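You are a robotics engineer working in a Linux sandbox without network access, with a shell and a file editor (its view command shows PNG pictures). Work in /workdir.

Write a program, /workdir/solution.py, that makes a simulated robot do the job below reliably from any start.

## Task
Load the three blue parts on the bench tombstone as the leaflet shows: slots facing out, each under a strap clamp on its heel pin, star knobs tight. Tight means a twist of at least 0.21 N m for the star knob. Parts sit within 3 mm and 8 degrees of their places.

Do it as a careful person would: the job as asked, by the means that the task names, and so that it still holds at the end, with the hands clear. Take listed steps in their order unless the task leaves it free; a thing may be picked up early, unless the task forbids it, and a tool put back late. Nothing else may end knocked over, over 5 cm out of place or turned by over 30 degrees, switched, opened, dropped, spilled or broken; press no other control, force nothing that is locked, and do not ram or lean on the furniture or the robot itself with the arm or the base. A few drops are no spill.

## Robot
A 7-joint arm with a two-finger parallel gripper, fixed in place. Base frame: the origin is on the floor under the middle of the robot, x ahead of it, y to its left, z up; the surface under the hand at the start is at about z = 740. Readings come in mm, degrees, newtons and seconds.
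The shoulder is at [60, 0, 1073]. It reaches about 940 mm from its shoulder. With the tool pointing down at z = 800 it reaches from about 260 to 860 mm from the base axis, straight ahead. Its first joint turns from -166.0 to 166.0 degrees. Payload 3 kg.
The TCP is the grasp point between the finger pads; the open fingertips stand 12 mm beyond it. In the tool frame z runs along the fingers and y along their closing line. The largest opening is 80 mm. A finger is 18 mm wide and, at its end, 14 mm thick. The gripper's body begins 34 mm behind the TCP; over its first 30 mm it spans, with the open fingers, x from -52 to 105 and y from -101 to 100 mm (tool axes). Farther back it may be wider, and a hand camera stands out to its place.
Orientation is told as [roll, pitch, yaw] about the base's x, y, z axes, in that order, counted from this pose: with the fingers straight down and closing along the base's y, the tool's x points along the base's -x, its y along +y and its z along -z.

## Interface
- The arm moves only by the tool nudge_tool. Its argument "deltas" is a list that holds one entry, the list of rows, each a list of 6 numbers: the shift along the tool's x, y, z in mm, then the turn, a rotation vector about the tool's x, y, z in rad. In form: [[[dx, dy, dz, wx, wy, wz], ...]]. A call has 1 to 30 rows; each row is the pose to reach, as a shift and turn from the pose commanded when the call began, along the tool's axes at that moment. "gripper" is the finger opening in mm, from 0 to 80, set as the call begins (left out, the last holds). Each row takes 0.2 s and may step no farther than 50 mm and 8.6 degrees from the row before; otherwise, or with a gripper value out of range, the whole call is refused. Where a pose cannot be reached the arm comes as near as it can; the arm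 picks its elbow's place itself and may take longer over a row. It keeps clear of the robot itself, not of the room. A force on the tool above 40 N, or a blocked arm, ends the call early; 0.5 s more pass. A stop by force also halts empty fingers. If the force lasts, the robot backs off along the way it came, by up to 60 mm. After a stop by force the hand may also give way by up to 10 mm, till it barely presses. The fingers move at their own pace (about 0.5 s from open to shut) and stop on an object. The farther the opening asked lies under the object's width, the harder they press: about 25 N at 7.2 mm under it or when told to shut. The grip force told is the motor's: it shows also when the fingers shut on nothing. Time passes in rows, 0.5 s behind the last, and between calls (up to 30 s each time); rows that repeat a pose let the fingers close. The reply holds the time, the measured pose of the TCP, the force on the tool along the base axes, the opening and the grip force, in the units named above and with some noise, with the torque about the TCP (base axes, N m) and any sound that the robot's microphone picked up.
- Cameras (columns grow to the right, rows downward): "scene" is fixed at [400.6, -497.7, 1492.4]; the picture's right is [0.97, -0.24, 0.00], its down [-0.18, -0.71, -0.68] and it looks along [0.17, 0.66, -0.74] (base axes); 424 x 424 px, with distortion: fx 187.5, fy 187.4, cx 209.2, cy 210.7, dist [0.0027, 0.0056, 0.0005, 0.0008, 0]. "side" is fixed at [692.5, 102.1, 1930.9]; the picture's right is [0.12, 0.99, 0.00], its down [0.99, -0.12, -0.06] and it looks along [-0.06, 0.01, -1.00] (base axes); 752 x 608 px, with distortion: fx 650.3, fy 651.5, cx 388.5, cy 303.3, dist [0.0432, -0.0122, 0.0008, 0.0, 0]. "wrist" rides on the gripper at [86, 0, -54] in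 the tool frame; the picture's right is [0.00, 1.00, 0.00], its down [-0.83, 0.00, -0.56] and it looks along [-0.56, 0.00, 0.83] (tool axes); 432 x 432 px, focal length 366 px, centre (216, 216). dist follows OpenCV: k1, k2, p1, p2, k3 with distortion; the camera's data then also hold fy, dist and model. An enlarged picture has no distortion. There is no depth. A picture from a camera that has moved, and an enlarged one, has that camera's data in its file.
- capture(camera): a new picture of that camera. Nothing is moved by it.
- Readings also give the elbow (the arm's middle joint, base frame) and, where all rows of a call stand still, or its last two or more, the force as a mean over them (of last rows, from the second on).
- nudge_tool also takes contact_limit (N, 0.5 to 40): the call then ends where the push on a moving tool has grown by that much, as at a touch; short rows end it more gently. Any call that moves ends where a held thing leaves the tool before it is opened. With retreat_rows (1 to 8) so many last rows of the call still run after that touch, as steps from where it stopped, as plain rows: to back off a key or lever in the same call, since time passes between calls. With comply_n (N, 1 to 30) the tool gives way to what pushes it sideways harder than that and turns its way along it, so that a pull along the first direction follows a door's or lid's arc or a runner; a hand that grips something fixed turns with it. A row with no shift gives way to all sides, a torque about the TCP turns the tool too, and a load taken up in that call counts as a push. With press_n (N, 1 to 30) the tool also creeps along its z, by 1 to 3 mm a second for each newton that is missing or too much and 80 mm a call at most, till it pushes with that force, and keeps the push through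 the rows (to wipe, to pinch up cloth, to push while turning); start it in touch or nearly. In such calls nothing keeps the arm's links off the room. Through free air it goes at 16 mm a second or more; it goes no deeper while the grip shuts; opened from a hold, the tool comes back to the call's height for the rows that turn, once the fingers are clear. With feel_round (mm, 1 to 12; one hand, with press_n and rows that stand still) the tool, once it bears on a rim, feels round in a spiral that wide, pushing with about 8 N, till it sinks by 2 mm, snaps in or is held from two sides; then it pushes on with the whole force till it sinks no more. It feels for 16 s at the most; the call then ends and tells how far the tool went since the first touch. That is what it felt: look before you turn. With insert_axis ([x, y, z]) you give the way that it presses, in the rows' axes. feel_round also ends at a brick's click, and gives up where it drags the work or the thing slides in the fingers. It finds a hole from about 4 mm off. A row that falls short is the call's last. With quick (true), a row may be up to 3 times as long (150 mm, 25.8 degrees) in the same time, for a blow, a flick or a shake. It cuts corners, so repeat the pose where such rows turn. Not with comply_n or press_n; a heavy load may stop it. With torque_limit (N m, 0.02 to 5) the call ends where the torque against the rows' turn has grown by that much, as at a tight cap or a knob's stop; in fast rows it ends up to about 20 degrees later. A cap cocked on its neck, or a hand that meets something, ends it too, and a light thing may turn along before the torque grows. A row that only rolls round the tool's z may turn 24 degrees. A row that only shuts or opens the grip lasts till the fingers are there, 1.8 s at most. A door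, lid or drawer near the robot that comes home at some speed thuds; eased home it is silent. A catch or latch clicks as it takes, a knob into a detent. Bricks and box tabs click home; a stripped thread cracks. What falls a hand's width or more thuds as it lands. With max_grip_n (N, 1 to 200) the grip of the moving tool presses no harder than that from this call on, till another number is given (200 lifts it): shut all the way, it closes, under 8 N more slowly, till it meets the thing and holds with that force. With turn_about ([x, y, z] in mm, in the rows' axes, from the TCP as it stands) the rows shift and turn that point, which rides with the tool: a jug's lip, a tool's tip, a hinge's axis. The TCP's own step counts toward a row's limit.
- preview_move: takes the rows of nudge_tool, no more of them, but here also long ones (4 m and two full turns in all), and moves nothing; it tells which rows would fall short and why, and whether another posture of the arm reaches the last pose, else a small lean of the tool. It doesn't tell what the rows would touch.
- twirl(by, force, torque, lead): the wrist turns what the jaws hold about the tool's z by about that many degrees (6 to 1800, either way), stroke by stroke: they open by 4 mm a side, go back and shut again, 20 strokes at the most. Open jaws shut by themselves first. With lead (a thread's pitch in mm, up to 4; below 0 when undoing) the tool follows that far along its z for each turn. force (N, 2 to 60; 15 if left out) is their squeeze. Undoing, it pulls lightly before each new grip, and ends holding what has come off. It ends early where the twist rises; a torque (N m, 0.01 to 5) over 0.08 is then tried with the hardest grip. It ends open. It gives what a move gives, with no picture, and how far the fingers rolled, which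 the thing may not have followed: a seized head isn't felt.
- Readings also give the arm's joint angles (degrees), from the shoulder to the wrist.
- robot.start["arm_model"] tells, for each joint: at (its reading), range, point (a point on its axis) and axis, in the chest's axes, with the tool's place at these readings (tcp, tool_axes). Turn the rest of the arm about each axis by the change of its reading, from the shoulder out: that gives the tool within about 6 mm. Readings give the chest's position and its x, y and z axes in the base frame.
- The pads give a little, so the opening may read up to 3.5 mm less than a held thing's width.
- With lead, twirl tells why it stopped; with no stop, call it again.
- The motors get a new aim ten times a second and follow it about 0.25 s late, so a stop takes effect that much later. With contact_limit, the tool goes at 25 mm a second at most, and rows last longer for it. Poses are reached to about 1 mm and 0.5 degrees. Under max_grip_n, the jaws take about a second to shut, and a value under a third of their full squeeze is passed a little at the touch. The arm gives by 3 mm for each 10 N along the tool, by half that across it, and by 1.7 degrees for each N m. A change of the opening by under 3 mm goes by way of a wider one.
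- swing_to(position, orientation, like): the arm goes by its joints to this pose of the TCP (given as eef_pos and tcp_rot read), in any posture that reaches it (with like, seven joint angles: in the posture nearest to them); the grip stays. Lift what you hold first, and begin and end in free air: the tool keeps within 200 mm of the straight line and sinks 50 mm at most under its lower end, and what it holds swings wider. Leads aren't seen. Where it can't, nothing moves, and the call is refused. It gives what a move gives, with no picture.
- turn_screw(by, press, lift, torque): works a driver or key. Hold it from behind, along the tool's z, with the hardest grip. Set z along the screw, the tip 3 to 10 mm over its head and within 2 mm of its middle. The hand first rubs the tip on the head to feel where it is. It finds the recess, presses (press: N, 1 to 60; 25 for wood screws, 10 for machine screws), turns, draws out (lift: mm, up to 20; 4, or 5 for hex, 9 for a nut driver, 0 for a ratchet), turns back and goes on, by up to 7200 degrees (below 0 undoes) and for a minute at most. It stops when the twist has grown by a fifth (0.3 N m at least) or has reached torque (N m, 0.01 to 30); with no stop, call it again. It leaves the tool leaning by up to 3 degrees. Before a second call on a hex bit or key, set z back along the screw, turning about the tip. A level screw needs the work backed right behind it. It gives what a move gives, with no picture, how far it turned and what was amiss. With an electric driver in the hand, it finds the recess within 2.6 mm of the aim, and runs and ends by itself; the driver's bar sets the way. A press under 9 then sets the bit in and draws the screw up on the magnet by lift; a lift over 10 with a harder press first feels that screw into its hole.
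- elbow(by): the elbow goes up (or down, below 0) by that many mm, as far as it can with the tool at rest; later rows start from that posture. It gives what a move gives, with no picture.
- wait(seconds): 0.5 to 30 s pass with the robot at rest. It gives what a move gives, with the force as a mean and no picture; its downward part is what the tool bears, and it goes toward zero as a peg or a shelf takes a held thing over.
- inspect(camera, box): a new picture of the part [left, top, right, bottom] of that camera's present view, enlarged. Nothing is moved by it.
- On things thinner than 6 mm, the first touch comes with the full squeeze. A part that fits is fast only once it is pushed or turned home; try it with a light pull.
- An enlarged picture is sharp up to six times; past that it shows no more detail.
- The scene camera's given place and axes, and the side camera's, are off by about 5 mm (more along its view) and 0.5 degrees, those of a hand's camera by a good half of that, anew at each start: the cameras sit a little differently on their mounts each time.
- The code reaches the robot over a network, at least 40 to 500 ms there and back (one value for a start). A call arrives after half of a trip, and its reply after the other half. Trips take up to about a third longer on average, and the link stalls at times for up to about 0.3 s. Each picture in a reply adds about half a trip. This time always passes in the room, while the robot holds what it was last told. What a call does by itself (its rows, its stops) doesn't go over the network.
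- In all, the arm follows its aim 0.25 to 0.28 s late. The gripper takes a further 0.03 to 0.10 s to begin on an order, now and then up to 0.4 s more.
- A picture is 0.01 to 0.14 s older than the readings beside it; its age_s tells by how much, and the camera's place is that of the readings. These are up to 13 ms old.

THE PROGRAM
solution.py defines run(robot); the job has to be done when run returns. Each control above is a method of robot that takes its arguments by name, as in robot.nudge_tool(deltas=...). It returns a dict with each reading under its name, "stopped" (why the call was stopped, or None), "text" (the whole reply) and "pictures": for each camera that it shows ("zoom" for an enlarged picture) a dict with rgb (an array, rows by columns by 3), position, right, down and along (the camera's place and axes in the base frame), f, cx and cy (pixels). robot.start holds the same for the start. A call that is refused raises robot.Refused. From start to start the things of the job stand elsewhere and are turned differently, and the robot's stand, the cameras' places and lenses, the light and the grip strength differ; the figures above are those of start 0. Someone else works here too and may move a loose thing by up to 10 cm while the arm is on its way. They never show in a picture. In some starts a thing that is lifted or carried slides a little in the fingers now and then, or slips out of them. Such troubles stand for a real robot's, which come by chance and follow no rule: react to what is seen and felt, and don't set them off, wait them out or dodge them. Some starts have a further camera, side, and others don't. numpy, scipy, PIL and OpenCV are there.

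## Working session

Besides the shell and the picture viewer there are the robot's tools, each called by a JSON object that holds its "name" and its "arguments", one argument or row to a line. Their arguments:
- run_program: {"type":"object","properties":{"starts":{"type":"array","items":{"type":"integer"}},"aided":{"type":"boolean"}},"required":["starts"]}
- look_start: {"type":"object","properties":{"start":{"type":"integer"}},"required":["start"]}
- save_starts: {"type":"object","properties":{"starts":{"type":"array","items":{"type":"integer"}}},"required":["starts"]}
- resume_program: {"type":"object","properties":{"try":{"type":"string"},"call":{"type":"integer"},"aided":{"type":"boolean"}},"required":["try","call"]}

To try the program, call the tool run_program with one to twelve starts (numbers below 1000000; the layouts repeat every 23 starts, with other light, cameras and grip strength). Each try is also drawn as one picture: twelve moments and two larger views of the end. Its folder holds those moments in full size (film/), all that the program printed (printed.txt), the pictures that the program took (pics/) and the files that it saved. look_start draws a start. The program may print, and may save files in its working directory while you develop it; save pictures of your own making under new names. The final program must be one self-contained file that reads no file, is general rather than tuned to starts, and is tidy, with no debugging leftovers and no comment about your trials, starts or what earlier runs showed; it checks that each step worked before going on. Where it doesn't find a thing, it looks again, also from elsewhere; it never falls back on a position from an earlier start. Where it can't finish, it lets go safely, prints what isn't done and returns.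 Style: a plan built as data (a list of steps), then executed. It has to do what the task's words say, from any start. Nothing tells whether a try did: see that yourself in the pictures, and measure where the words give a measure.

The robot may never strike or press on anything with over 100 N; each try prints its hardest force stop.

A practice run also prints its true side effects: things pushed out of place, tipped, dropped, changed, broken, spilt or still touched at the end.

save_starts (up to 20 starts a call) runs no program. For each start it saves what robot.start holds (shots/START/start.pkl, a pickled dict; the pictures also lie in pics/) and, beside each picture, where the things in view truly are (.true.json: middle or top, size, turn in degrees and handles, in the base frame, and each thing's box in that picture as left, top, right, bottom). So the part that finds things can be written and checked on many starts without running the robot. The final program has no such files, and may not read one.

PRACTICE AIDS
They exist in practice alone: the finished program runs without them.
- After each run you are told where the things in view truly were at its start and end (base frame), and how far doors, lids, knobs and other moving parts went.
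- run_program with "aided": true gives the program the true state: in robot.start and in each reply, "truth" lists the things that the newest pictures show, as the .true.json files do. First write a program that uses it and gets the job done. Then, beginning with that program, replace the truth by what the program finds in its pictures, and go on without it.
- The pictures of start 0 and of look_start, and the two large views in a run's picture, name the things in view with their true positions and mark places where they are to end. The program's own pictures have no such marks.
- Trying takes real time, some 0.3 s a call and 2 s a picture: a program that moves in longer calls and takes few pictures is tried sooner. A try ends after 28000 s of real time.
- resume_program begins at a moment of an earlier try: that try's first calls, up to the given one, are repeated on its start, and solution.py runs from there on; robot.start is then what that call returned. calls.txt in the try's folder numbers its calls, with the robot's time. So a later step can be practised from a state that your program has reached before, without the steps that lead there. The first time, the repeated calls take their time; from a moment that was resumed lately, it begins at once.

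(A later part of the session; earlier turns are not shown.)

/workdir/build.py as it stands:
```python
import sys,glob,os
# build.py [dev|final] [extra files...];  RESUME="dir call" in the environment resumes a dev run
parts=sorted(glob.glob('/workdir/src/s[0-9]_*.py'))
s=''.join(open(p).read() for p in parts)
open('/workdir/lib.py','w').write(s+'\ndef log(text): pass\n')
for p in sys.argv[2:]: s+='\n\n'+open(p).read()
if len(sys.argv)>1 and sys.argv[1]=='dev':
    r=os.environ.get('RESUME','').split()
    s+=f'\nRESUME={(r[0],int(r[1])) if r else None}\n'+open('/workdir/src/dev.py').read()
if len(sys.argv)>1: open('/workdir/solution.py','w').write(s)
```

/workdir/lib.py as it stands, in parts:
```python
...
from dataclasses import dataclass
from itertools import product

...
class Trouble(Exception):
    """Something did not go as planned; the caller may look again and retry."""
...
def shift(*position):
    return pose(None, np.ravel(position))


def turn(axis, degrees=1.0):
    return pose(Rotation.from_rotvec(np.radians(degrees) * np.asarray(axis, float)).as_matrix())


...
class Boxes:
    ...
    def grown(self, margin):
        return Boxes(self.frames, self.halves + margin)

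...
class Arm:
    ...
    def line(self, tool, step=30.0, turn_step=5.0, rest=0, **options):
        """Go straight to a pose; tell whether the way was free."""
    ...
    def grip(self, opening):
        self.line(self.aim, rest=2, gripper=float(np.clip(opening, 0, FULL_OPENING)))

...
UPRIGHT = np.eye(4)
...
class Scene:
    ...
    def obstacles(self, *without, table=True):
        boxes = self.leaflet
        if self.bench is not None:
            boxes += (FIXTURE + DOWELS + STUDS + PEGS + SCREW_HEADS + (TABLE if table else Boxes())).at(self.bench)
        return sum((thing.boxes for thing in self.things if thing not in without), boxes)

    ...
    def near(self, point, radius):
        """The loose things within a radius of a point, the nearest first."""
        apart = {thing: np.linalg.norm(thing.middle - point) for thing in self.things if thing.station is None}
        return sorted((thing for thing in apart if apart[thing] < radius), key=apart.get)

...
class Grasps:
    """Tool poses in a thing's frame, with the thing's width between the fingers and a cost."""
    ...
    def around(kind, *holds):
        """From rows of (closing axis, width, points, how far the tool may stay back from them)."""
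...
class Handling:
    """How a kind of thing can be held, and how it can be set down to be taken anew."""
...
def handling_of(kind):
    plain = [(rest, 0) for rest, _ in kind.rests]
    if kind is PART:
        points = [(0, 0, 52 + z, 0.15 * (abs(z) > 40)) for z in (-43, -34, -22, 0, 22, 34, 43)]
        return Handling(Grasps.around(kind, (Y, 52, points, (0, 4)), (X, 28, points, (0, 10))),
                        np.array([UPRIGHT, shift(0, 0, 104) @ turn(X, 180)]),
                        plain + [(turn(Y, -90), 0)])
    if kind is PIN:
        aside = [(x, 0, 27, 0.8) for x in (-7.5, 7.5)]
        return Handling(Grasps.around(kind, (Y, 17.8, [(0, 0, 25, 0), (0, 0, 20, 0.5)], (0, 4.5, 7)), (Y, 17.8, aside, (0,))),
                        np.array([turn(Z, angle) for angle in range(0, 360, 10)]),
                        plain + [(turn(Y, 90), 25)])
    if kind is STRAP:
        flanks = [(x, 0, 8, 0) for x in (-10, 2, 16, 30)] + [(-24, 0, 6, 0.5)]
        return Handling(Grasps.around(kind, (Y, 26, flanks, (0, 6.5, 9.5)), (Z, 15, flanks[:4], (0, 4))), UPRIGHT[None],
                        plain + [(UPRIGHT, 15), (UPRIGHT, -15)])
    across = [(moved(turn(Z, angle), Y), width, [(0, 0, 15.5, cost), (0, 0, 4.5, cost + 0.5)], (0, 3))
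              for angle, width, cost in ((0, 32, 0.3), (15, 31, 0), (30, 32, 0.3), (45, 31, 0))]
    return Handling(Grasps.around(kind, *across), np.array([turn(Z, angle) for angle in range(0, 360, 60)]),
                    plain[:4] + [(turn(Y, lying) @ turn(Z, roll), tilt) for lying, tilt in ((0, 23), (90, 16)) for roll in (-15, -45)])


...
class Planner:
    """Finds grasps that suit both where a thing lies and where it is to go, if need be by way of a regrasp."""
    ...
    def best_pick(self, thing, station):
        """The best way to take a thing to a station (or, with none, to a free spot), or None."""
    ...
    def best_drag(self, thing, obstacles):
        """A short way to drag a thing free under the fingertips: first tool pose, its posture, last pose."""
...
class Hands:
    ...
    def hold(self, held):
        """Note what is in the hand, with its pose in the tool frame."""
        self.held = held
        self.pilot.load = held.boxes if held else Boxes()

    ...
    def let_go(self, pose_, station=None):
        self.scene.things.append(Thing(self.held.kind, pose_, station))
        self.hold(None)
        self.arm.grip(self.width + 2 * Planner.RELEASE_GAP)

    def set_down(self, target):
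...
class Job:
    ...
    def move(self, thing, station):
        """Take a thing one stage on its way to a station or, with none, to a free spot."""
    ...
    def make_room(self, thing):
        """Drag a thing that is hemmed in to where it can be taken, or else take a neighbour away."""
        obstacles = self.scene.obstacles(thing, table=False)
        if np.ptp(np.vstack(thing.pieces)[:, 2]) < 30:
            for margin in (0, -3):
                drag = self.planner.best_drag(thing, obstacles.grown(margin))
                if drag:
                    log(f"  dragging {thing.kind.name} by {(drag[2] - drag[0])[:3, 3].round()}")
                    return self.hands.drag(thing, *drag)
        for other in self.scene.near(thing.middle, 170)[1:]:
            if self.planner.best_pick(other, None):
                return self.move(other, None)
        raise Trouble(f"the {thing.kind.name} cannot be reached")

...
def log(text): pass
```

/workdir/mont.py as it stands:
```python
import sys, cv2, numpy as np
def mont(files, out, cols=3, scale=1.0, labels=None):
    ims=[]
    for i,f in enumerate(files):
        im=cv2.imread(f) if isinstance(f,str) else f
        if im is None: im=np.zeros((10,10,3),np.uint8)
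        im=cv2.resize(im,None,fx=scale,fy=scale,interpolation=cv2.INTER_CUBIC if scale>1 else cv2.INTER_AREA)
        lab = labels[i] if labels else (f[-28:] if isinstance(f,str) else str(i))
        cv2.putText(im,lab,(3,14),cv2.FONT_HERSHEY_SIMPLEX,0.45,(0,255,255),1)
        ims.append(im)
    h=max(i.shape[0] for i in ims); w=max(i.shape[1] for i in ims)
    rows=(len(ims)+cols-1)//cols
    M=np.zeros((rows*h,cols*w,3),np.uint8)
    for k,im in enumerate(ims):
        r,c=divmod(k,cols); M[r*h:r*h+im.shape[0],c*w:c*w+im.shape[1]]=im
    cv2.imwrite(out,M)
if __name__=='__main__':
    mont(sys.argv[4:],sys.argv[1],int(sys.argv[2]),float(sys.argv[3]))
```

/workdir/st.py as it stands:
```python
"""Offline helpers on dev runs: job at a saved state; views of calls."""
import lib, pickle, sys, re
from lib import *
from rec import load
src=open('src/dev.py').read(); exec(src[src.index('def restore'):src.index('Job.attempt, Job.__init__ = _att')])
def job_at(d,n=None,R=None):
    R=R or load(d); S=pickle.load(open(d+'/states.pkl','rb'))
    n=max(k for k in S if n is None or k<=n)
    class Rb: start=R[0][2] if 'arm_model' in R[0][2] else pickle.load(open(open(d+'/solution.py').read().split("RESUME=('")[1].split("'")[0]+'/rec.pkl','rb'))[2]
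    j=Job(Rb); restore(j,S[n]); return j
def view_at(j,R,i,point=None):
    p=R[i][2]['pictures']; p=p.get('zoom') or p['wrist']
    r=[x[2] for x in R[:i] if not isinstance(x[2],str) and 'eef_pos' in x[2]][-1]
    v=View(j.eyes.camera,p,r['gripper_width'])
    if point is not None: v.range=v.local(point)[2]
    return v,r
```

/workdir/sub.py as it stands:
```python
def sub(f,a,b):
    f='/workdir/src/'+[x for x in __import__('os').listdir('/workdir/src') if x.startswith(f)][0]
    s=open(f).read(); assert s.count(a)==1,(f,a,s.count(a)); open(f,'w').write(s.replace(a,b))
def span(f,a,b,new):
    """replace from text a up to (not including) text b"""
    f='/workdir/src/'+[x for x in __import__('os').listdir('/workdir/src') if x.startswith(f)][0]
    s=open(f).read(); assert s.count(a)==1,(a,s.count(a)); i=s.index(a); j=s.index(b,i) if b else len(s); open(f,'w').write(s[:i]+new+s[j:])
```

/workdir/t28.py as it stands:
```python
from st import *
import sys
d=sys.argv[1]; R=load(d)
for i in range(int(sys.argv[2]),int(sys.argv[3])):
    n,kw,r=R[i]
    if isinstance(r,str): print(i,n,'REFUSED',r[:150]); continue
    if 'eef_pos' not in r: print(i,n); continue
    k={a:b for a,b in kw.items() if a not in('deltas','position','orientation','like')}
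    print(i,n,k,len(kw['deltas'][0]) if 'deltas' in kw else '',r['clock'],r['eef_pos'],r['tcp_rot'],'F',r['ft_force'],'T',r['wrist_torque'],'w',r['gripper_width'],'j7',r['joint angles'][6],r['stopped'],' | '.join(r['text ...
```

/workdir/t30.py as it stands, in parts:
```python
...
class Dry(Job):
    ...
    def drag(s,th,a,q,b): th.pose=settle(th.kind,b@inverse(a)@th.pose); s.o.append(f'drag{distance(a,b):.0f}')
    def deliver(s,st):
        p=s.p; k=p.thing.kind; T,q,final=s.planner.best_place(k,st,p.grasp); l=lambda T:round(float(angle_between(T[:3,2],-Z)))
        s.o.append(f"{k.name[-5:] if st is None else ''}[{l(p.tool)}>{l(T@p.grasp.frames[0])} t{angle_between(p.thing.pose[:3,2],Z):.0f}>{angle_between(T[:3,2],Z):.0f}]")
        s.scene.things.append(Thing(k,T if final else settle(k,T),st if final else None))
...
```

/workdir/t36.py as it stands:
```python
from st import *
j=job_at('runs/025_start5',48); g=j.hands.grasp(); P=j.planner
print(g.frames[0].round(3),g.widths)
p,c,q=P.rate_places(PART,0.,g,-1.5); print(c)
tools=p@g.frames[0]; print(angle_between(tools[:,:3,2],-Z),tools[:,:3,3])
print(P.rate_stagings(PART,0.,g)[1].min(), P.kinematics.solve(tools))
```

View /workdir/v/t33.png

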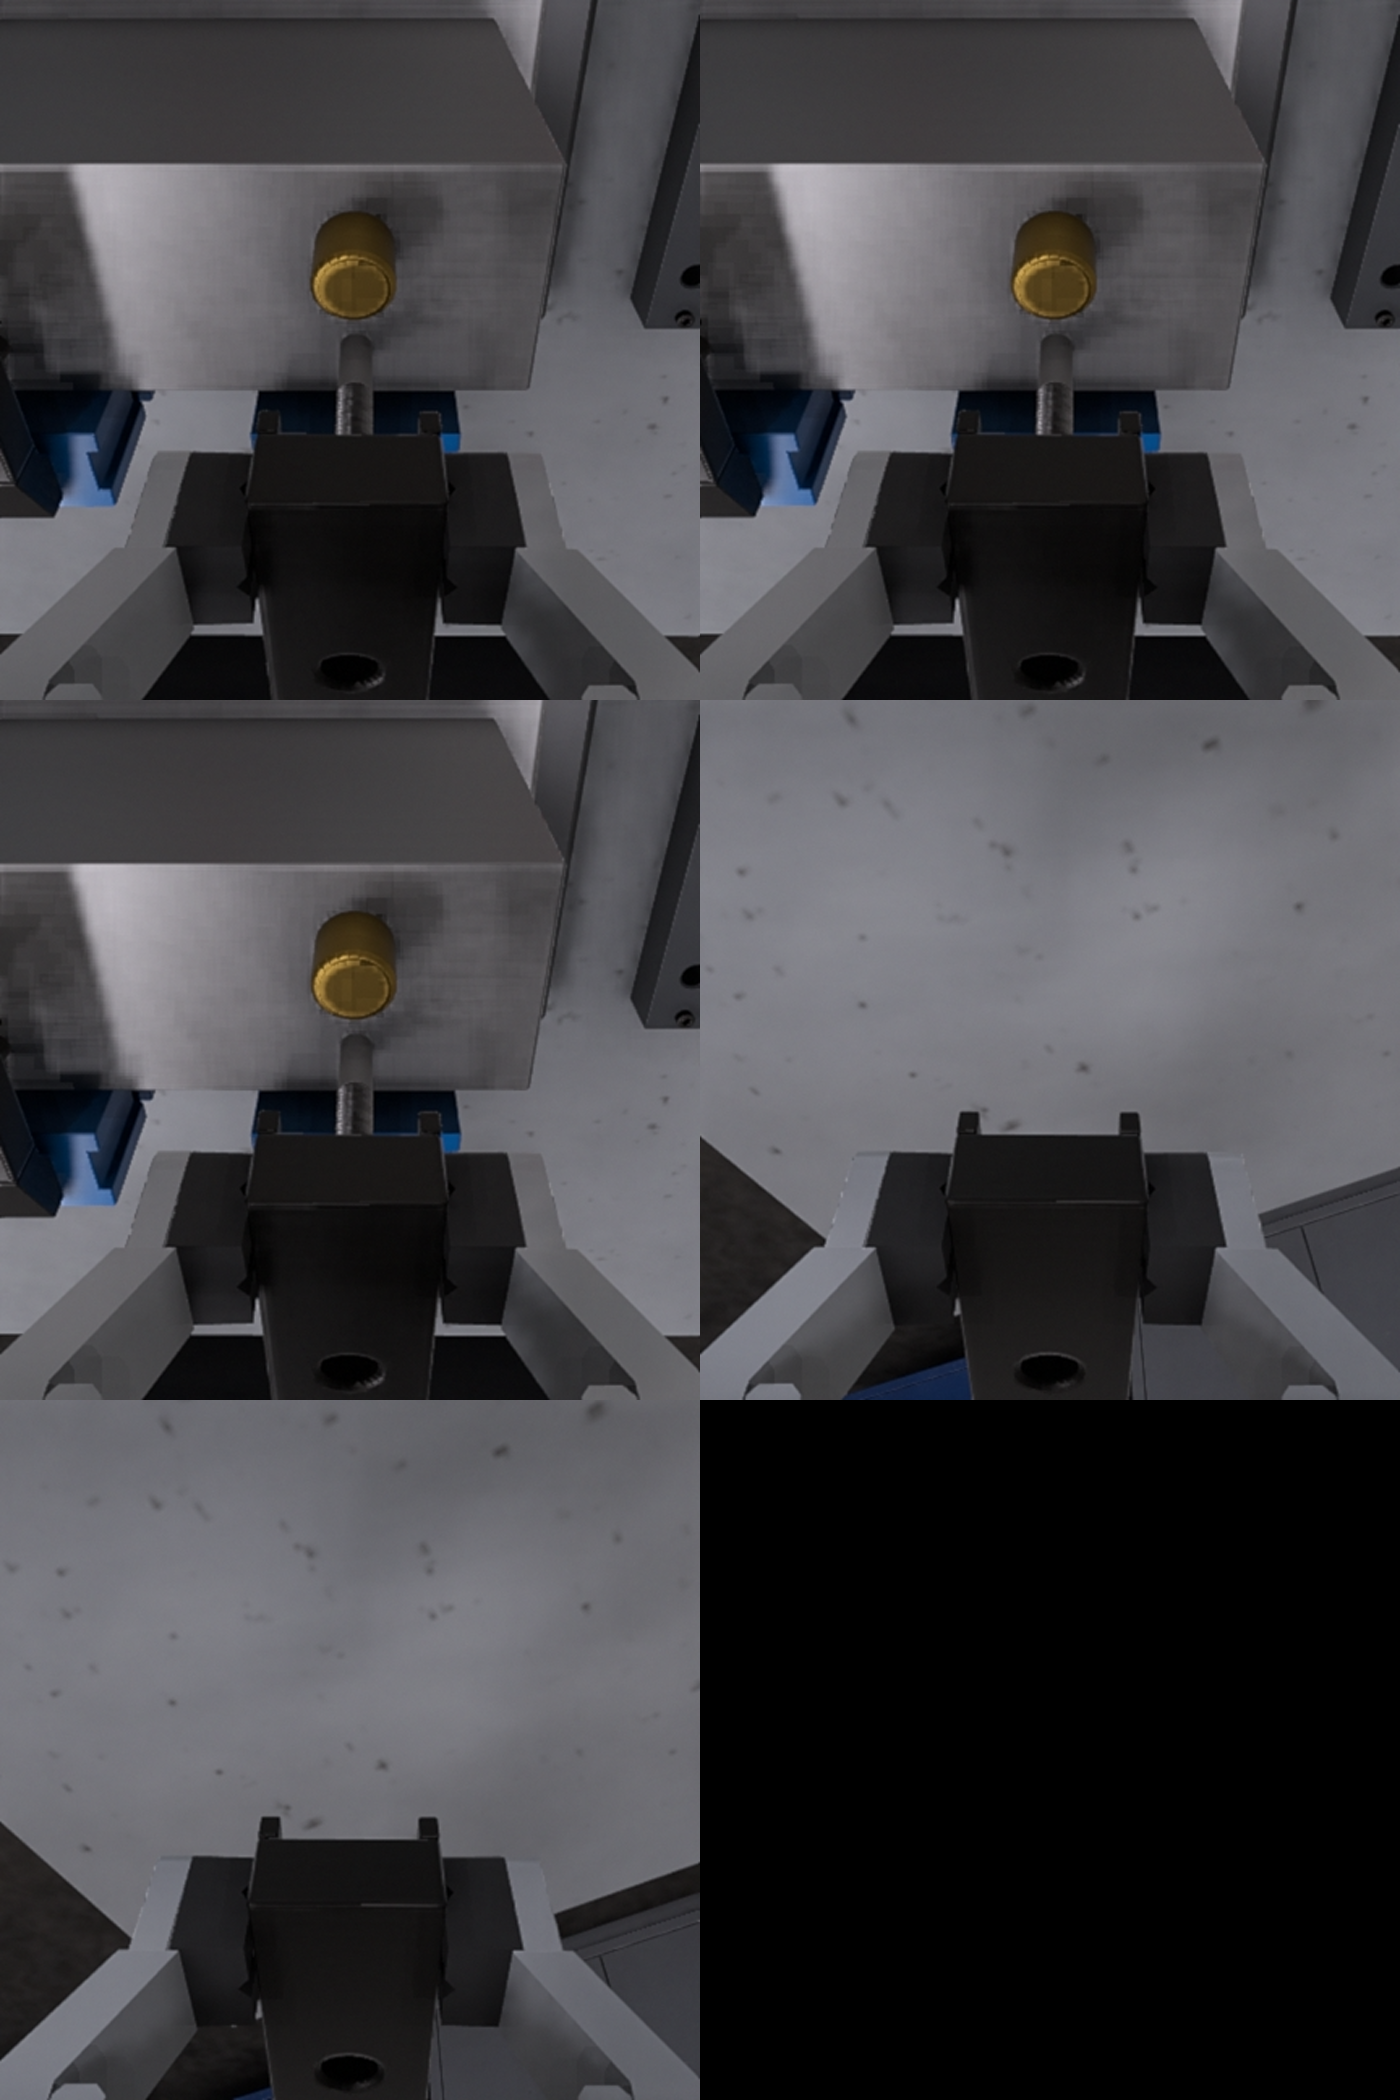

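```bash
cd /workdir && export OMP_NUM_THREADS=1 OPENBLAS_NUM_THREADS=1 && sed -n 5,24p runs/025_start2/log.txt | cut -c1-160; python3 t28.py runs/025_start2 34 52 | cut -c1-210; for n in 2 5 6 8 9 10 11; do echo "== $n"; grep -h "twists\|felt:\|doubt\|dragging\|clearing" runs/025_start$n/log.txt | cut -c1-130 | sed 's/, /,/g'; done
```

```text
load blue part at the middle station (44 s)
   [call 33]
  blue part at [ 731.8 -177.6  792. ] cost 3.5 lean 7 grasp [ 0.  0. 95.]
  confirm 0.91 [ 0.2 -0.2  0. ] -0.9
!! load blue part at the middle station: something is in the way
load blue part at the middle station (104 s)
   [call 48]
load blue part at the middle station (106 s)
   [call 50]
  blue part at [ 775.4 -234.4  792. ] cost 3.0 lean 7 grasp [ 0.  0. 95.]
  confirm 0.90 [ 0.6 -0.2  0. ] -0.1
  gripped 51.7 off [0.1 1.  0.3]
  firm 0.95 [-0.   -0.15  0.01] [ 0.1  0.  -0. ]
  slid 0.96 [-0.17 -0.16  0.63] [ 0.1 -0.2 -0.1]
  entry off [-0.4 -0.1 -0.1]
  left -0.2 early 0.0 off [-0.2 -0.1 -0.2] force [0.2, -0.1, 1.3]
load blue part at the left station (151 s)
   [call 73]
  blue part at [ 730.3 -176.5  792. ] cost 1.6 lean 15 grasp [-1.   0.  26.1]
  confirm 0.90 [-0.4 -0.   0. ] -1.4
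34 swing_to {}  75.3 [717.2, -95.6, 1017.1] [-0.1, 4.3, -80.1] F [1.2, 0.1, -0.1] T [-0.03, 0.0, -0.03] w 80.3 j7 68.7 None 
35 inspect
36 swing_to {}  78.4 [655.2, -309.5, 976.9] [-0.6, 64.2, -120.6] F [-1.3, 0.0, 0.0] T [0.01, -0.01, 0.02] w 80.3 j7 52.7 None 
37 inspect
38 swing_to {}  79.5 [655.2, -307.9, 1020.8] [-0.7, 64.0, -120.7] F [-0.8, -0.1, -0.8] T [0.02, -0.04, -0.01] w 80.3 j7 56.1 None 
39 swing_to {}  83.7 [719.6, -257.1, 989.6] [27.5, -16.5, 17.2] F [0.4, -0.4, 0.7] T [-0.02, -0.01, 0.01] w 80.3 j7 -59.0 None 
40 swing_to {}  87.2 [810.1, -205.3, 1017.6] [0.0, 4.3, 160.0] F [0.2, -0.2, -0.1] T [0.03, 0.01, 0.01] w 80.3 j7 -174.7 None 
41 inspect
42 nudge_tool {'gripper': 57.0} 3 90.2 [810.0, -205.5, 1017.3] [0.0, 4.2, 160.0] F [-0.2, 0.9, 0.1] T [-0.04, 0.01, -0.01] w 57.1 j7 -174.6 None chest axes: [[1.0, 0.0, 0.0], [0.0, 1.0, 0.0], [0.0, 0.0, 1.0]]
43 swing_to {}  94.4 [782.5, -190.5, 948.5] [1.5, -5.3, 14.1] F [-0.4, 0.2, -0.7] T [-0.03, 0.02, -0.01] w 57.1 j7 -31.9 None 
44 swing_to {}  98.5 [731.9, -177.5, 884.9] [0.0, 7.5, -133.7] F [-0.1, 0.4, 0.0] T [0.0, 0.0, -0.01] w 57.1 j7 110.6 None 
45 nudge_tool {'contact_limit': 5.0} 2 99.7 [730.7, -177.7, 870.6] [0.0, 7.5, -133.6] F [0.5, 0.7, 0.4] T [0.01, 0.01, 0.0] w 57.1 j7 110.2 None 
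46 inspect
47 swing_to {}  100.7 [732.2, -178.0, 870.8] [0.0, 7.5, -134.4] F [0.5, -0.8, 0.4] T [0.0, -0.01, 0.01] w 57.1 j7 110.9 None 
48 nudge_tool {'contact_limit': 5.0} 13 104.0 [732.0, -178.2, 838.9] [0.1, 7.5, -134.4] F [-0.6, 0.8, 0.2] T [0.0, -0.01, 0.0] w 57.1 j7 110.2 stopped in row 13: the force on the tool changed by as much as was 
49 nudge_tool {} 2 105.0 [732.0, -178.3, 839.0] [0.0, 7.5, -134.4] F [0.6, 0.0, 0.3] T [-0.01, 0.02, -0.01] w 57.1 j7 110.2 None chest axes: [[1.0, 0.0, 0.0], [0.0, 1.0, 0.0], [0.0, 0.0, 1.0]]
50 nudge_tool {} 4 106.4 [731.7, -178.7, 888.5] [0.0, 7.5, -134.3] F [0.6, -0.6, 0.5] T [0.0, 0.03, 0.0] w 57.1 j7 110.9 None 
51 swing_to {}  109.2 [753.0, -109.0, 995.9] [0.0, -7.8, -79.8] F [-0.8, -0.2, -0.5] T [-0.01, 0.02, 0.02] w 57.1 j7 76.9 None 
== 2
  felt: left -0.0 off [ 0.   1.2 -0. ] stopped in row 3: it sank and bears again,or is held from two sides; the commanded pose is
  felt: left 0.8 off [-1.6  0.3 -1.2] stopped in row 3: it sank and bears again,or is held from two sides; the commanded pose is 
  felt: left 0.7 off [-0.5 -0.  -1.3] stopped in row 3: it sank and bears again,or is held from two sides; the commanded pose is 
  twists [0.42,0.23,0.25,0.28,0.3] grip 25.3 j7 13.1
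  twists [0.11,0.04,0.35,0.42,0.49] grip 24.8 j7 11.5
  twists [0.19,0.22,0.1,0.13,0.09,0.03,0.13,0.33,0.41,0.42] grip 23.7 j7 21.7
== 5
  clearing strap clamp
  dragging strap clamp by [ 10. -18.   0.]
  felt: left 1.1 off [-1.3 -0.1  1.1] stopped in row 3: it sank and bears again,or is held from two sides; the commanded pose is 
  dragging strap clamp by [ -3. -29.   0.]
  twists [0.02,0.38,0.45,0.68,0.63] grip 32.9 j7 11.4
  twists [0.48,0.49,0.45,0.39,0.37] grip 33.0 j7 7.4
  twists [0.53,0.41,0.34,0.41,0.4] grip 33.0 j7 12.0
== 6
  twists [0.38,0.33,0.29,0.37,0.34] grip 29.1 j7 11.3
  twists [0.5,0.47,0.32,0.32,0.41] grip 28.6 j7 13.7
  twists [0.41,0.39,0.25,0.28,0.3] grip 28.9 j7 6.4
== 8
  clearing heel pin
  twists [0.19,0.16,0.04,0.14,0.33,0.57] grip 42.7 j7 14.3
  twists [0.49,0.36,0.47,0.34,0.27] grip 43.7 j7 12.2
  twists [0.31,0.55,0.58,0.63,0.57] grip 42.9 j7 11.7
== 9
  clearing star knob
  dragging star knob by [  4. -25.   0.]
  felt: left -0.6 off [-2.2  0.1 -0.6] stopped in row 3: it sank and bears again,or is held from two sides; the commanded pose is
  twists [0.0,0.1,0.27,0.45,0.71] grip 43.2 j7 7.0
  twists [0.47,0.3,0.34,0.31,0.24] grip 43.1 j7 6.5
  twists [0.65,0.61,0.63,0.42,0.51] grip 42.9 j7 7.0
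== 10
  clearing strap clamp
  dragging strap clamp by [-19.  16.   0.]
  clearing strap clamp
  dragging strap clamp by [-13.  22.   0.]
  dragging strap clamp by [-16.  19.   0.]
  twists [0.42,0.42,0.32,0.38,0.37] grip 28.9 j7 14.2
  twists [0.18,0.22,0.13,0.17,0.1,0.09,0.37,0.42] grip 28.9 j7 17.0
  twists [0.37,0.28,0.42,0.31,0.33] grip 29.4 j7 11.7
== 11
  clearing star knob
  felt: left 1.1 off [ 0.1  0.5 -0.9] stopped in row 3: it sank and bears again,or is held from two sides; the commanded pose is 
  twists [0.57,0.5,0.44,0.37,0.34] grip 30.6 j7 7.5
  twists [0.18,0.09,0.14,0.43,0.57] grip 30.7 j7 7.0
  twists [0.36,0.24,0.22,0.24,0.18] grip 30.0 j7 6.2
```

```bash
cd /workdir && export OMP_NUM_THREADS=1 OPENBLAS_NUM_THREADS=1 && python3 - <<'E'
from sub import *
sub('s6','''        points = [(0, 0, 52 + z, 0.15 * (abs(z) > 40)) for z in (-43, -34, -22, 0, 22, 34, 43)]
        return Handling(Grasps.around(kind, (Y, 52, points, (0, 4)), (X, 28, points, (0, 10))),
                        np.array([UPRIGHT, shift(0, 0, 104) @ turn(X, 180)]),
                        plain + [(turn(Y, -90), 0)])''','''        points = [(0, 0, z, 0.15 * (z > 90)) for z in (52, 74, 86, 95)]
        return Handling(Grasps.around(kind, (Y, 52, points, (0, 4)), (X, 28, points, (0, 10))),
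                        np.array([UPRIGHT, shift(0, 0, 104) @ turn(X, 180)]),
                        plain + [(turn(Y, -90), 0), (turn(X, -90), 0), (turn(X, 180), 0)])''')
sub('s6','''        aside = [(x, 0, 27, 0.8) for x in (-7.5, 7.5)]
        return Handling(Grasps.around(kind, (Y, 17.8, [(0, 0, 25, 0), (0, 0, 20, 0.5)], (0, 4.5, 7)), (Y, 17.8, aside, (0,))),
''','''        head, aside = [(0, 0, 25, 0), (0, 0, 20, 0.5)], [(x, 0, 27, 0.8) for x in (-7.5, 7.5)]
        return Handling(Grasps.around(kind, (Y, 17.8, head, (0, 4.5, 7)), (Y, 17.8, aside, (0,)), (Z, 34, [(0, 0, 17, 1)], (5,))),
''')
sub('s6','''    return Handling(Grasps.around(kind, *across), np.array([turn(Z, angle) for angle in range(0, 360, 60)]),
''','''    return Handling(Grasps.around(kind, *across, (Z, 21, [(0, 0, 10.5, 1)], (0, 4))),
                    np.array([turn(Z, angle) for angle in range(0, 360, 60)]),
''')
sub('s8','''        self.hold(None)
        self.arm.grip(self.width + 2 * Planner.RELEASE_GAP)''','''        self.hold(None)
        self.arm.line(self.arm.tool)
        self.arm.grip(self.width + 2 * Planner.RELEASE_GAP)''')
span('s8','''        obstacles = self.scene.obstacles(thing, table=False)
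        if np.ptp''','''    def deliver''','''        obstacles = self.scene.obstacles(thing, table=False)
        neighbours = (other for other in self.scene.near(thing.middle, 170)[1:] if self.planner.best_pick(other, None))
        drags = (drag for margin in (0, -3) if (drag := self.planner.best_drag(thing, obstacles.grown(margin))))
        may_topple = np.ptp(np.vstack(thing.pieces)[:, 2]) > 30
        for remedy in chain(neighbours, drags) if may_topple else chain(drags, neighbours):
            log(f"  making room: {remedy.kind.name if isinstance(remedy, Thing) else (remedy[2] - remedy[0])[:3, 3].round()}")
            return self.move(remedy, None) if isinstance(remedy, Thing) else self.hands.drag(thing, *remedy)
        raise Trouble(f"the {thing.kind.name} cannot be reached")

''')
sub('s1','from itertools import product','from itertools import chain, product')
E
python3 build.py && python3 t36.py | tail -6 | head -1 && (timeout 550 python3 t30.py 119 137 147 101 168 > v/d3.txt 2>&1 & timeout 550 python3 t12.py 3 4 6 10 11 13 14 17 21 22 > v/d4.txt 2>&1; wait; cat v/d3.txt v/d4.txt | cut -c1-330)
```

```text
41.41924929201117 (array([[ 6.80029815e+01,  8.00355007e+01, -4.41874686e+01,
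119 L9  knob rest 3 [114. -97.] r659 10s ok drag75 [15>15 t90>90] [45>22 t90>23] [0>0 t0>0]
137 L11  knob rest 5 [148. -79.] r698 16s ok [0>0 t0>0] [0>0 t0>0] drag75 [7>7 t90>90] [45>22 t90>23] [0>0 t0>0]
147 L1  knob rest 3 [174. -43.] r817 0s FAIL the star knob cannot be reached 
101 L7  knob rest 0 [ 200. -423.] r916 2s FAIL the star knob cannot be reached [0>0 t0>0]
168 L8 l pin rest 1 [246.  90.] r892 15s FAIL the heel pin cannot be reached [0>0 t0>0] [0>0 t0>0]  knob[7>7 t0>0]
3 26s  part>stage c=6.8 lean 37>52 tilt90>0
4 24s  part>stage c=4.1 lean 23>23 tilt0>0 |  part>stage c=8.2 lean 30>60 tilt90>0 | !!clamp [-116.   41.    8.] r=497 | !! knob [ 145. -109.   10.] r=735
6 41s  part>stage c=3.6 lean 0>0 tilt0>0 |  part>stage c=6.9 lean 30>60 tilt90>0 |  part>stage c=7.1 lean 30>60 tilt90>0
10 46s  part>stage c=4.4 lean 0>0 tilt0>0 |  part>stage c=7.0 lean 30>60 tilt90>0 | !!clamp [-106.  -18.    8.] r=493 |  knob>stage c=3.1 lean 8>8 tilt0>0 |  knob>stage c=3.4 lean 8>8 tilt0>0 |  knob>stage c=3.7 lean 15>15 tilt0>0
11 31s  part>stage c=7.0 lean 22>68 tilt90>0 |  knob>stage c=5.1 lean 15>15 tilt0>0
13 25s  part>stage c=6.7 lean 22>68 tilt90>0 | l pin c=5.8 lean 22>68 tilt90>0
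14 23s  part>stage c=6.9 lean 37>52 tilt90>0
17 18s  part>stage c=7.2 lean 22>68 tilt90>0 | l pin c=2.5 lean 15>15 tilt0>0 | l pin c=2.7 lean 8>7 tilt0>0
21 35s  part>stage c=3.7 lean 8>7 tilt0>0 |  part>stage c=7.0 lean 30>60 tilt90>0 |  part>stage c=33.2 lean 15>7 tilt111>90 |  part>stage c=6.6 lean 45>45 tilt90>0
22 38s  part>stage c=6.9 lean 30>60 tilt90>0 |  part>stage c=7.0 lean 22>68 tilt90>0 | l pin c=6.3 lean 30>60 tilt90>0 |  knob>stage c=4.3 lean 30>30 tilt0>0
```

```bash
cd /workdir && export OMP_NUM_THREADS=1 OPENBLAS_NUM_THREADS=1 && python3 - <<'E'
from sub import *
sub('s6','points = [(0, 0, z, 0.15 * (z > 90)) for z in (52, 74, 86, 95)]','points = [(0, 0, 52 + z, 0.15 * (abs(z) > 40)) for z in (-43, -34, -22, 0, 22, 34, 43)]')
E
python3 build.py dev && python3 t36.py | tail -6 | head -1; (nohup python3 t30.py 200:300 > v/d5.txt 2>&1 &)
```

```text
4.025652007515685 (array([[ 6.80029815e+01,  8.00355007e+01, -4.41874686e+01,
```

{"name": "run_program", "arguments": {
  "starts": [14,15,17,19,20,22,1,7]
}}

```text
start 14: the program ran to its end; ended at 1305 s after 440 calls; force stops 0; side effects: none; picture: runs/026_start14/film.png
truly, at the start (base frame, mm): blue part middle [614.0, 340.0, 804.0], turned -18.0 degrees; heel pin middle [733.0, 108.0, 757.0], turned 72.0 degrees; strap clamp middle [749.0, -249.0, 748.0], turned -46.0 degrees; blue part middle [823.0, 382.0, 766.0], turned -5.0 degrees; heel pin middle [506.0, 4.0, 757.0], turned 71.0 degrees; strap clamp middle [620.0, -419.0, 748.0], turned -46.0 degrees; blue part middle [464.0, 300.0, 792.0], turned 9.0 degrees; heel pin middle [441.0, -189.0, 757.0], turned 54.0 degrees; strap clamp middle [464.0, -127.0, 748.0], turned -122.0 degrees; star knob middle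 [745.0, -341.0, 750.0], turned -171.0 degrees; star knob middle [769.0, -108.0, 750.0], turned 59.0 degrees; star knob middle [544.0, -370.0, 750.0], turned -128.0 degrees
truly, at the end (base frame, mm): blue part middle [585.0, 150.0, 850.0], turned -90.0 degrees; heel pin middle [646.0, -30.0, 889.0], turned -140.0 degrees; strap clamp middle [617.0, -30.0, 910.0], turned -90.0 degrees; blue part middle [585.0, -30.0, 850.0], turned 90.0 degrees; heel pin middle [646.0, 150.0, 889.0], turned -125.0 degrees; strap clamp middle [617.0, 61.0, 910.0], turned -90.0 degrees; blue part middle [586.0, 60.0, 850.0], turned -90.0 degrees; heel pin middle [646.0, 60.0, 889.0], turned 69.0 degrees; strap clamp middle [617.0, 150.0, 910.0], turned -90.0 degrees; star knob middle [616.0, 150.0, 928.0], turned -170.0 degrees; star knob middle [616.0, -30.0, 928.0], turned 129.0 degrees; star knob middle [616.0, 60.0, 928.0], turned 9.0 degrees
The tombstone is loaded and the knobs are tight.

start 15: the program ran to its end; ended at 1274 s after 424 calls; force stops 0; side effects: none; picture: runs/026_start15/film.png
truly, at the start (base frame, mm): blue part middle [708.0, 387.0, 804.0], turned -134.0 degrees; heel pin middle [865.0, -81.0, 757.0], turned 60.0 degrees; strap clamp middle [644.0, -223.0, 748.0], turned -12.0 degrees; blue part middle [638.0, 399.0, 804.0], turned -125.0 degrees; heel pin middle [820.0, 112.0, 757.0], turned 116.0 degrees; strap clamp middle [726.0, -219.0, 748.0], turned 66.0 degrees; blue part middle [813.0, 184.0, 792.0], turned -112.0 degrees; heel pin middle [628.0, -151.0, 757.0], turned -124.0 degrees; strap clamp middle [783.0, -347.0, 748.0], turned -105.0 degrees; star knob middle [539.0, 72.0, 750.0], turned -35.0 degrees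; star knob middle [505.0, -274.0, 750.0], turned -146.0 degrees; star knob middle [731.0, -407.0, 750.0], turned -87.0 degrees
truly, at the end (base frame, mm): blue part middle [636.0, 110.0, 850.0], turned -90.0 degrees; heel pin middle [696.0, 200.0, 889.0], turned 27.0 degrees; strap clamp middle [667.0, 200.0, 910.0], turned -90.0 degrees; blue part middle [636.0, 20.0, 850.0], turned -90.0 degrees; heel pin middle [696.0, 110.0, 889.0], turned 3.0 degrees; strap clamp middle [667.0, 111.0, 910.0], turned -90.0 degrees; blue part middle [636.0, 200.0, 850.0], turned -90.0 degrees; heel pin middle [696.0, 20.0, 889.0], turned -45.0 degrees; strap clamp middle [667.0, 20.0, 910.0], turned -90.0 degrees; star knob middle [666.0, 200.0, 928.0], turned 67.0 degrees; star knob middle [666.0, 110.0, 928.0], turned -112.0 degrees; star knob middle [666.0, 20.0, 928.0], turned -51.0 degrees
clear: the strap clamp is not where it was
The tombstone is loaded and the knobs are tight.

start 17: the program ran to its end; ended at 1371 s after 484 calls; force stops 0; side effects: none; picture: runs/026_start17/film.png
truly, at the start (base frame, mm): blue part middle [706.0, 250.0, 804.0], turned 54.0 degrees; heel pin middle [636.0, -247.0, 757.0], turned -15.0 degrees; strap clamp middle [706.0, -477.0, 748.0], turned 172.0 degrees; blue part middle [512.0, 131.0, 754.0], turned 130.0 degrees; heel pin middle [764.0, -157.0, 757.0], turned 161.0 degrees; strap clamp middle [505.0, -405.0, 748.0], turned -72.0 degrees; blue part middle [793.0, 121.0, 792.0], turned 91.0 degrees; heel pin middle [615.0, -307.0, 757.0], turned -135.0 degrees; strap clamp middle [811.0, -248.0, 748.0], turned 60.0 degrees; star knob middle [840.0, -63.0, 750.0], turned 74.0 degrees;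 star knob middle [666.0, -369.0, 750.0], turned 161.0 degrees; star knob middle [528.0, -192.0, 750.0], turned 93.0 degrees
truly, at the end (base frame, mm): blue part middle [635.0, 50.0, 850.0], turned -90.0 degrees; heel pin middle [696.0, 50.0, 889.0], turned -74.0 degrees; strap clamp middle [666.0, -130.0, 910.0], turned -90.0 degrees; blue part middle [636.0, -130.0, 850.0], turned -90.0 degrees; heel pin middle [696.0, -130.0, 889.0], turned 119.0 degrees; strap clamp middle [667.0, -40.0, 910.0], turned -90.0 degrees; blue part middle [636.0, -40.0, 850.0], turned -90.0 degrees; heel pin middle [696.0, -40.0, 889.0], turned 178.0 degrees; strap clamp middle [667.0, 50.0, 910.0], turned -90.0 degrees; star knob middle [666.0, -130.0, 928.0], turned -159.0 degrees; star knob middle [666.0, 50.0, 928.0], turned -97.0 degrees; star knob middle [666.0, -40.0, 928.0], turned -157.0 degrees
load star knob at the left station: the arm was stopped on its way (the held thing left the tool; the commanded pose is now the measured one)
The tombstone is loaded and the knobs are tight.

start 19: the program ran to its end; ended at 1475 s after 526 calls; force stops 0; side effects: none; picture: runs/026_start19/film.png
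truly, at the start (base frame, mm): blue part middle [757.0, 314.0, 792.0], turned -79.0 degrees; heel pin middle [496.0, 18.0, 757.0], turned -104.0 degrees; strap clamp middle [793.0, -50.0, 748.0], turned -94.0 degrees; blue part middle [674.0, 328.0, 792.0], turned -142.0 degrees; heel pin middle [795.0, -106.0, 757.0], turned 32.0 degrees; strap clamp middle [752.0, -409.0, 748.0], turned 62.0 degrees; blue part middle [680.0, 505.0, 792.0], turned -173.0 degrees; heel pin middle [547.0, -136.0, 757.0], turned 156.0 degrees; strap clamp middle [522.0, -72.0, 748.0], turned 58.0 degrees; star knob middle [783.0, -152.0, 750.0], turned -175.0 degrees; star knob middle [795.0, 160.0, 750.0], turned 101.0 degrees; star knob middle [451.0, -204.0, 750.0], turned 7.0 degrees
truly, at the end (base frame, mm): blue part middle [635.0, 110.0, 850.0], turned -90.0 degrees; heel pin middle [696.0, 110.0, 889.0], turned -93.0 degrees; strap clamp middle [666.0, 21.0, 910.0], turned -90.0 degrees; blue part middle [636.0, 200.0, 850.0], turned -90.0 degrees; heel pin middle [696.0, 200.0, 889.0], turned -49.0 degrees; strap clamp middle [667.0, 111.0, 910.0], turned -90.0 degrees; blue part middle [635.0, 20.0, 850.0], turned -90.0 degrees; heel pin middle [696.0, 20.0, 889.0], turned -86.0 degrees; strap clamp middle [666.0, 200.0, 910.0], turned -90.0 degrees; star knob middle [666.0, 200.0, 928.0], turned -51.0 degrees; star knob middle [666.0, 20.0, 928.0], turned -51.0 degrees; star knob middle [666.0, 110.0, 928.0], turned 71.0 degrees
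clear: the arm was stopped on its way (the held thing left the tool; the commanded pose is now the measured one)
clear: the star knob did not come up well
The tombstone is loaded and the knobs are tight.

start 20: the program ran to its end; ended at 1348 s after 438 calls; force stops 0; side effects: none; picture: runs/026_start20/film.png
truly, at the start (base frame, mm): blue part middle [702.0, 332.0, 792.0], turned -178.0 degrees; heel pin middle [462.0, -201.0, 757.0], turned -43.0 degrees; strap clamp middle [802.0, -3.0, 748.0], turned 78.0 degrees; blue part middle [626.0, 506.0, 792.0], turned 165.0 degrees; heel pin middle [515.0, 224.0, 757.0], turned -34.0 degrees; strap clamp middle [697.0, -243.0, 748.0], turned 12.0 degrees; blue part middle [534.0, 288.0, 792.0], turned -109.0 degrees; heel pin middle [779.0, -236.0, 757.0], turned 25.0 degrees; strap clamp middle [807.0, -106.0, 748.0], turned -132.0 degrees; star knob middle [606.0, -230.0, 750.0], turned 97.0 degrees; star knob middle [646.0, -335.0, 750.0], turned -140.0 degrees; star knob middle [798.0, -340.0, 750.0], turned -1.0 degrees
truly, at the end (base frame, mm): blue part middle [635.0, 20.0, 850.0], turned -90.0 degrees; heel pin middle [696.0, 200.0, 889.0], turned -14.0 degrees; strap clamp middle [667.0, 20.0, 910.0], turned -90.0 degrees; blue part middle [635.0, 110.0, 850.0], turned -90.0 degrees; heel pin middle [696.0, 20.0, 889.0], turned -113.0 degrees; strap clamp middle [667.0, 110.0, 910.0], turned -90.0 degrees; blue part middle [636.0, 200.0, 850.0], turned -90.0 degrees; heel pin middle [696.0, 110.0, 889.0], turned -134.0 degrees; strap clamp middle [666.0, 200.0, 910.0], turned -90.0 degrees; star knob middle [666.0, 200.0, 928.0], turned -55.0 degrees; star knob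 middle [666.0, 110.0, 928.0], turned -53.0 degrees; star knob middle [666.0, 20.0, 928.0], turned -114.0 degrees
The tombstone is loaded and the knobs are tight.

start 22: the program ran to its end; ended at 1638 s after 530 calls; force stops 0; side effects: none; picture: runs/026_start22/film.png
truly, at the start (base frame, mm): blue part middle [607.0, 419.0, 754.0], turned 155.0 degrees; heel pin middle [447.0, -175.0, 757.0], turned 158.0 degrees; strap clamp middle [346.0, -276.0, 748.0], turned 22.0 degrees; blue part middle [534.0, 373.0, 754.0], turned 0.0 degrees; heel pin middle [484.0, -48.0, 757.0], turned -143.0 degrees; strap clamp middle [453.0, -356.0, 748.0], turned 170.0 degrees; blue part middle [741.0, 130.0, 792.0], turned 131.0 degrees; heel pin middle [476.0, -265.0, 749.0], turned 89.0 degrees; strap clamp middle [617.0, -563.0, 748.0], turned 40.0 degrees; star knob middle [674.0, -370.0, 750.0], turned -121.0 degrees; star knob middle [779.0, -469.0, 750.0], turned -125.0 degrees; star knob middle [504.0, -375.0, 750.0], turned 91.0 degrees
truly, at the end (base frame, mm): blue part middle [586.0, -130.0, 850.0], turned 90.0 degrees; heel pin middle [646.0, -40.0, 889.0], turned 53.0 degrees; strap clamp middle [617.0, -40.0, 910.0], turned -90.0 degrees; blue part middle [586.0, 50.0, 850.0], turned 89.0 degrees; heel pin middle [646.0, 50.0, 889.0], turned -90.0 degrees; strap clamp middle [617.0, -131.0, 910.0], turned -90.0 degrees; blue part middle [586.0, -40.0, 850.0], turned -90.0 degrees; heel pin middle [646.0, -130.0, 889.0], turned 118.0 degrees; strap clamp middle [616.0, 51.0, 910.0], turned -90.0 degrees; star knob middle [616.0, -40.0, 928.0], turned -39.0 degrees; star knob middle [616.0, -130.0, 928.0], turned 142.0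 degrees; star knob middle [616.0, 50.0, 928.0], turned -101.0 degrees
load star knob at the right station: the star knob did not come up well
The tombstone is loaded and the knobs are tight.

start 1: the program ran to its end; ended at 1407 s after 497 calls; force stops 0; side effects: none; picture: runs/026_start1/film.png
truly, at the start (base frame, mm): blue part middle [879.0, 345.0, 792.0], turned 102.0 degrees; heel pin middle [850.0, -321.0, 757.0], turned 117.0 degrees; strap clamp middle [490.0, -83.0, 748.0], turned 6.0 degrees; blue part middle [616.0, 387.0, 804.0], turned -31.0 degrees; heel pin middle [600.0, -103.0, 757.0], turned -148.0 degrees; strap clamp middle [753.0, -315.0, 748.0], turned 7.0 degrees; blue part middle [707.0, 449.0, 804.0], turned 122.0 degrees; heel pin middle [539.0, 29.0, 757.0], turned -158.0 degrees; strap clamp middle [648.0, -216.0, 748.0], turned -116.0 degrees; star knob middle [744.0, -229.0, 750.0], turned -24.0 degrees; star knob middle [816.0, 96.0, 750.0], turned -130.0 degrees; star knob middle [567.0, -346.0, 750.0], turned -49.0 degrees
truly, at the end (base frame, mm): blue part middle [686.0, 20.0, 850.0], turned -90.0 degrees; heel pin middle [746.0, 20.0, 889.0], turned -1.0 degrees; strap clamp middle [716.0, 200.0, 910.0], turned -90.0 degrees; blue part middle [686.0, 200.0, 850.0], turned -90.0 degrees; heel pin middle [746.0, 110.0, 889.0], turned -125.0 degrees; strap clamp middle [717.0, 109.0, 910.0], turned -90.0 degrees; blue part middle [686.0, 110.0, 850.0], turned -90.0 degrees; heel pin middle [746.0, 200.0, 889.0], turned 61.0 degrees; strap clamp middle [716.0, 20.0, 910.0], turned -90.0 degrees; star knob middle [716.0, 200.0, 928.0], turned 141.0 degrees; star knob middle [716.0, 20.0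, 928.0], turned -40.0 degrees; star knob middle [716.0, 110.0, 928.0], turned -159.0 degrees
load strap clamp at the left station: the strap clamp is not where it was
The tombstone is loaded and the knobs are tight.

start 7: the program ran to its end; ended at 1593 s after 538 calls; force stops 0; side effects: none; picture: runs/026_start7/film.png
truly, at the start (base frame, mm): blue part middle [680.0, 261.0, 804.0], turned -18.0 degrees; heel pin middle [613.0, -533.0, 757.0], turned 25.0 degrees; strap clamp middle [703.0, -390.0, 748.0], turned 47.0 degrees; blue part middle [518.0, 40.0, 792.0], turned -138.0 degrees; heel pin middle [810.0, -236.0, 757.0], turned -142.0 degrees; strap clamp middle [449.0, -177.0, 748.0], turned 22.0 degrees; blue part middle [805.0, 95.0, 792.0], turned 144.0 degrees; heel pin middle [675.0, -553.0, 757.0], turned -118.0 degrees; strap clamp middle [790.0, -465.0, 748.0], turned -83.0 degrees; star knob middle [539.0, -384.0, 750.0], turned 52.0 degrees; star knob middle [645.0, -480.0, 750.0], turned -78.0 degrees; star knob middle [802.0, -403.0, 750.0], turned 89.0 degrees
truly, at the end (base frame, mm): blue part middle [635.0, -130.0, 850.0], turned -90.0 degrees; heel pin middle [696.0, -40.0, 889.0], turned 29.0 degrees; strap clamp middle [666.0, 50.0, 910.0], turned -90.0 degrees; blue part middle [635.0, 50.0, 850.0], turned -90.0 degrees; heel pin middle [696.0, -130.0, 889.0], turned -25.0 degrees; strap clamp middle [667.0, -40.0, 910.0], turned -90.0 degrees; blue part middle [635.0, -40.0, 850.0], turned -90.0 degrees; heel pin middle [696.0, 50.0, 889.0], turned 58.0 degrees; strap clamp middle [667.0, -130.0, 910.0], turned -90.0 degrees; star knob middle [666.0, 50.0, 928.0], turned -93.0 degrees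; star knob middle [666.0, -40.0, 928.0], turned 86.0 degrees; star knob middle [666.0, -130.0, 928.0], turned -95.0 degrees
load star knob at the left station: the arm was stopped on its way (the held thing left the tool; the commanded pose is now the measured one)
The tombstone is loaded and the knobs are tight.
```

```bash
cd /workdir
cp -r src src_026; wc -l v/d5.txt; grep FAIL v/d5.txt | cut -c1-200; pgrep -f t30.py; grep -n "log(" src/s[1-8]* | cut -c1-110
```

```text
100 v/d5.txt
203 L7  knob rest 5 [ 266. -429.] r976 2s FAIL the star knob cannot be reached [0>0 t0>0]
219 L3 clamp rest 1 [ 302. -557.] r1047 2s FAIL the strap clamp cannot be reached [0>0 t0>0] [0>0 t0>0]
227 L9 l pin rest 2 [ 255. -650.] r1021 11s FAIL the heel pin cannot be reached [0>0 t0>0]
281 L11 l pin rest 2 [358. 152.] r905 1s FAIL the heel pin cannot be reached 
291 L1  part rest 2 [233. 188.] r923 3s FAIL the blue part cannot be reached [0>0 t0>180]
295 L4  part rest 2 [260. 206.] r907 10s FAIL the blue part cannot be reached [8>8 t0>180] [30>60 t90>0] [8>8 t0>0]
src/s3_camera.py:88:            miss += 0.6 * np.diff(np.log(self.sample(self.brightness(), sides)), axis=0)[0
src/s4_scene.py:144:                shade = np.log(view.sample(view.brightness(), pixels))
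src/s4_scene.py:146:                slotted = np.clip(np.log(np.median(detail[seen]) / 0.015), -1, 1)
src/s7_eyes.py:43:        log(f"bench {self.scene.bench[:3, 3].round(1)} {heading(self.scene.bench[:3, 0]):.1f
src/s7_eyes.py:56:            log("survey " + " | ".join(f"{t.kind.name[-4:]} {t.middle.round().astype(int)} {
src/s7_eyes.py:62:                    log(f"  doubt {kind.name} {spot.round()}")
src/s7_eyes.py:84:            log("  confirm: not in sight")
src/s7_eyes.py:87:        log(f"  confirm {share:.2f} {(fitted.middle - thing.middle).round(1)} {rotation_vect
src/s7_eyes.py:97:            log("  in hand: not in sight")
src/s7_eyes.py:102:            log(f"  {name} {share:.2f} {((fitted.middle - thing.middle) @ tool[:3, :3]).rou
src/s7_eyes.py:118:            log(f"  {kind.name} {station} {share:.2f} {off[:3, 3].round(1)} {heading(off[:3
src/s8_job.py:53:        log(f"  gripped {self.arm.opening} off {(inverse(tool) @ self.arm.tool)[:3, 3].round(
src/s8_job.py:123:        log(f"  entry off {(self.arm.tool - entry)[:3, 3].round(1)}")
src/s8_job.py:126:        log(f"  left {left:.1f} early {early:.1f} off {(self.arm.tool - tool)[:3, 3].round(1
src/s8_job.py:130:            log(f"  felt: left {left:.1f} off {(self.arm.tool - tool)[:3, 3].round(1)} {read
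src/s8_job.py:146:            log(f"  pulled {self.arm.tool[2, 3] - height:.1f} from {height:.1f} {self.arm.re
src/s8_job.py:180:            log(f"  twirl {self.arm.tool[:3, 3].round(1)} {self.arm.reading['clock']} {self.
src/s8_job.py:208:        log(f"  twists {twists} grip {self.arm.reading['finger_force']} j7 {self.arm.joints[
src/s8_job.py:274:                log(f"  clearing {thing.kind.name}")
src/s8_job.py:300:        log(f"  {thing.kind.name} at {thing.middle.round(1)} cost {pick.cost:.1f} lean {angl
src/s8_job.py:315:            log(f"  making room: {remedy.kind.name if isinstance(remedy, Thing) else (remedy
src/s8_job.py:325:            log(f"  staging at {target[:3, 3].round()}")
src/s8_job.py:366:            log(f"{step} ({self.arm.reading['clock']:.0f} s)")
```

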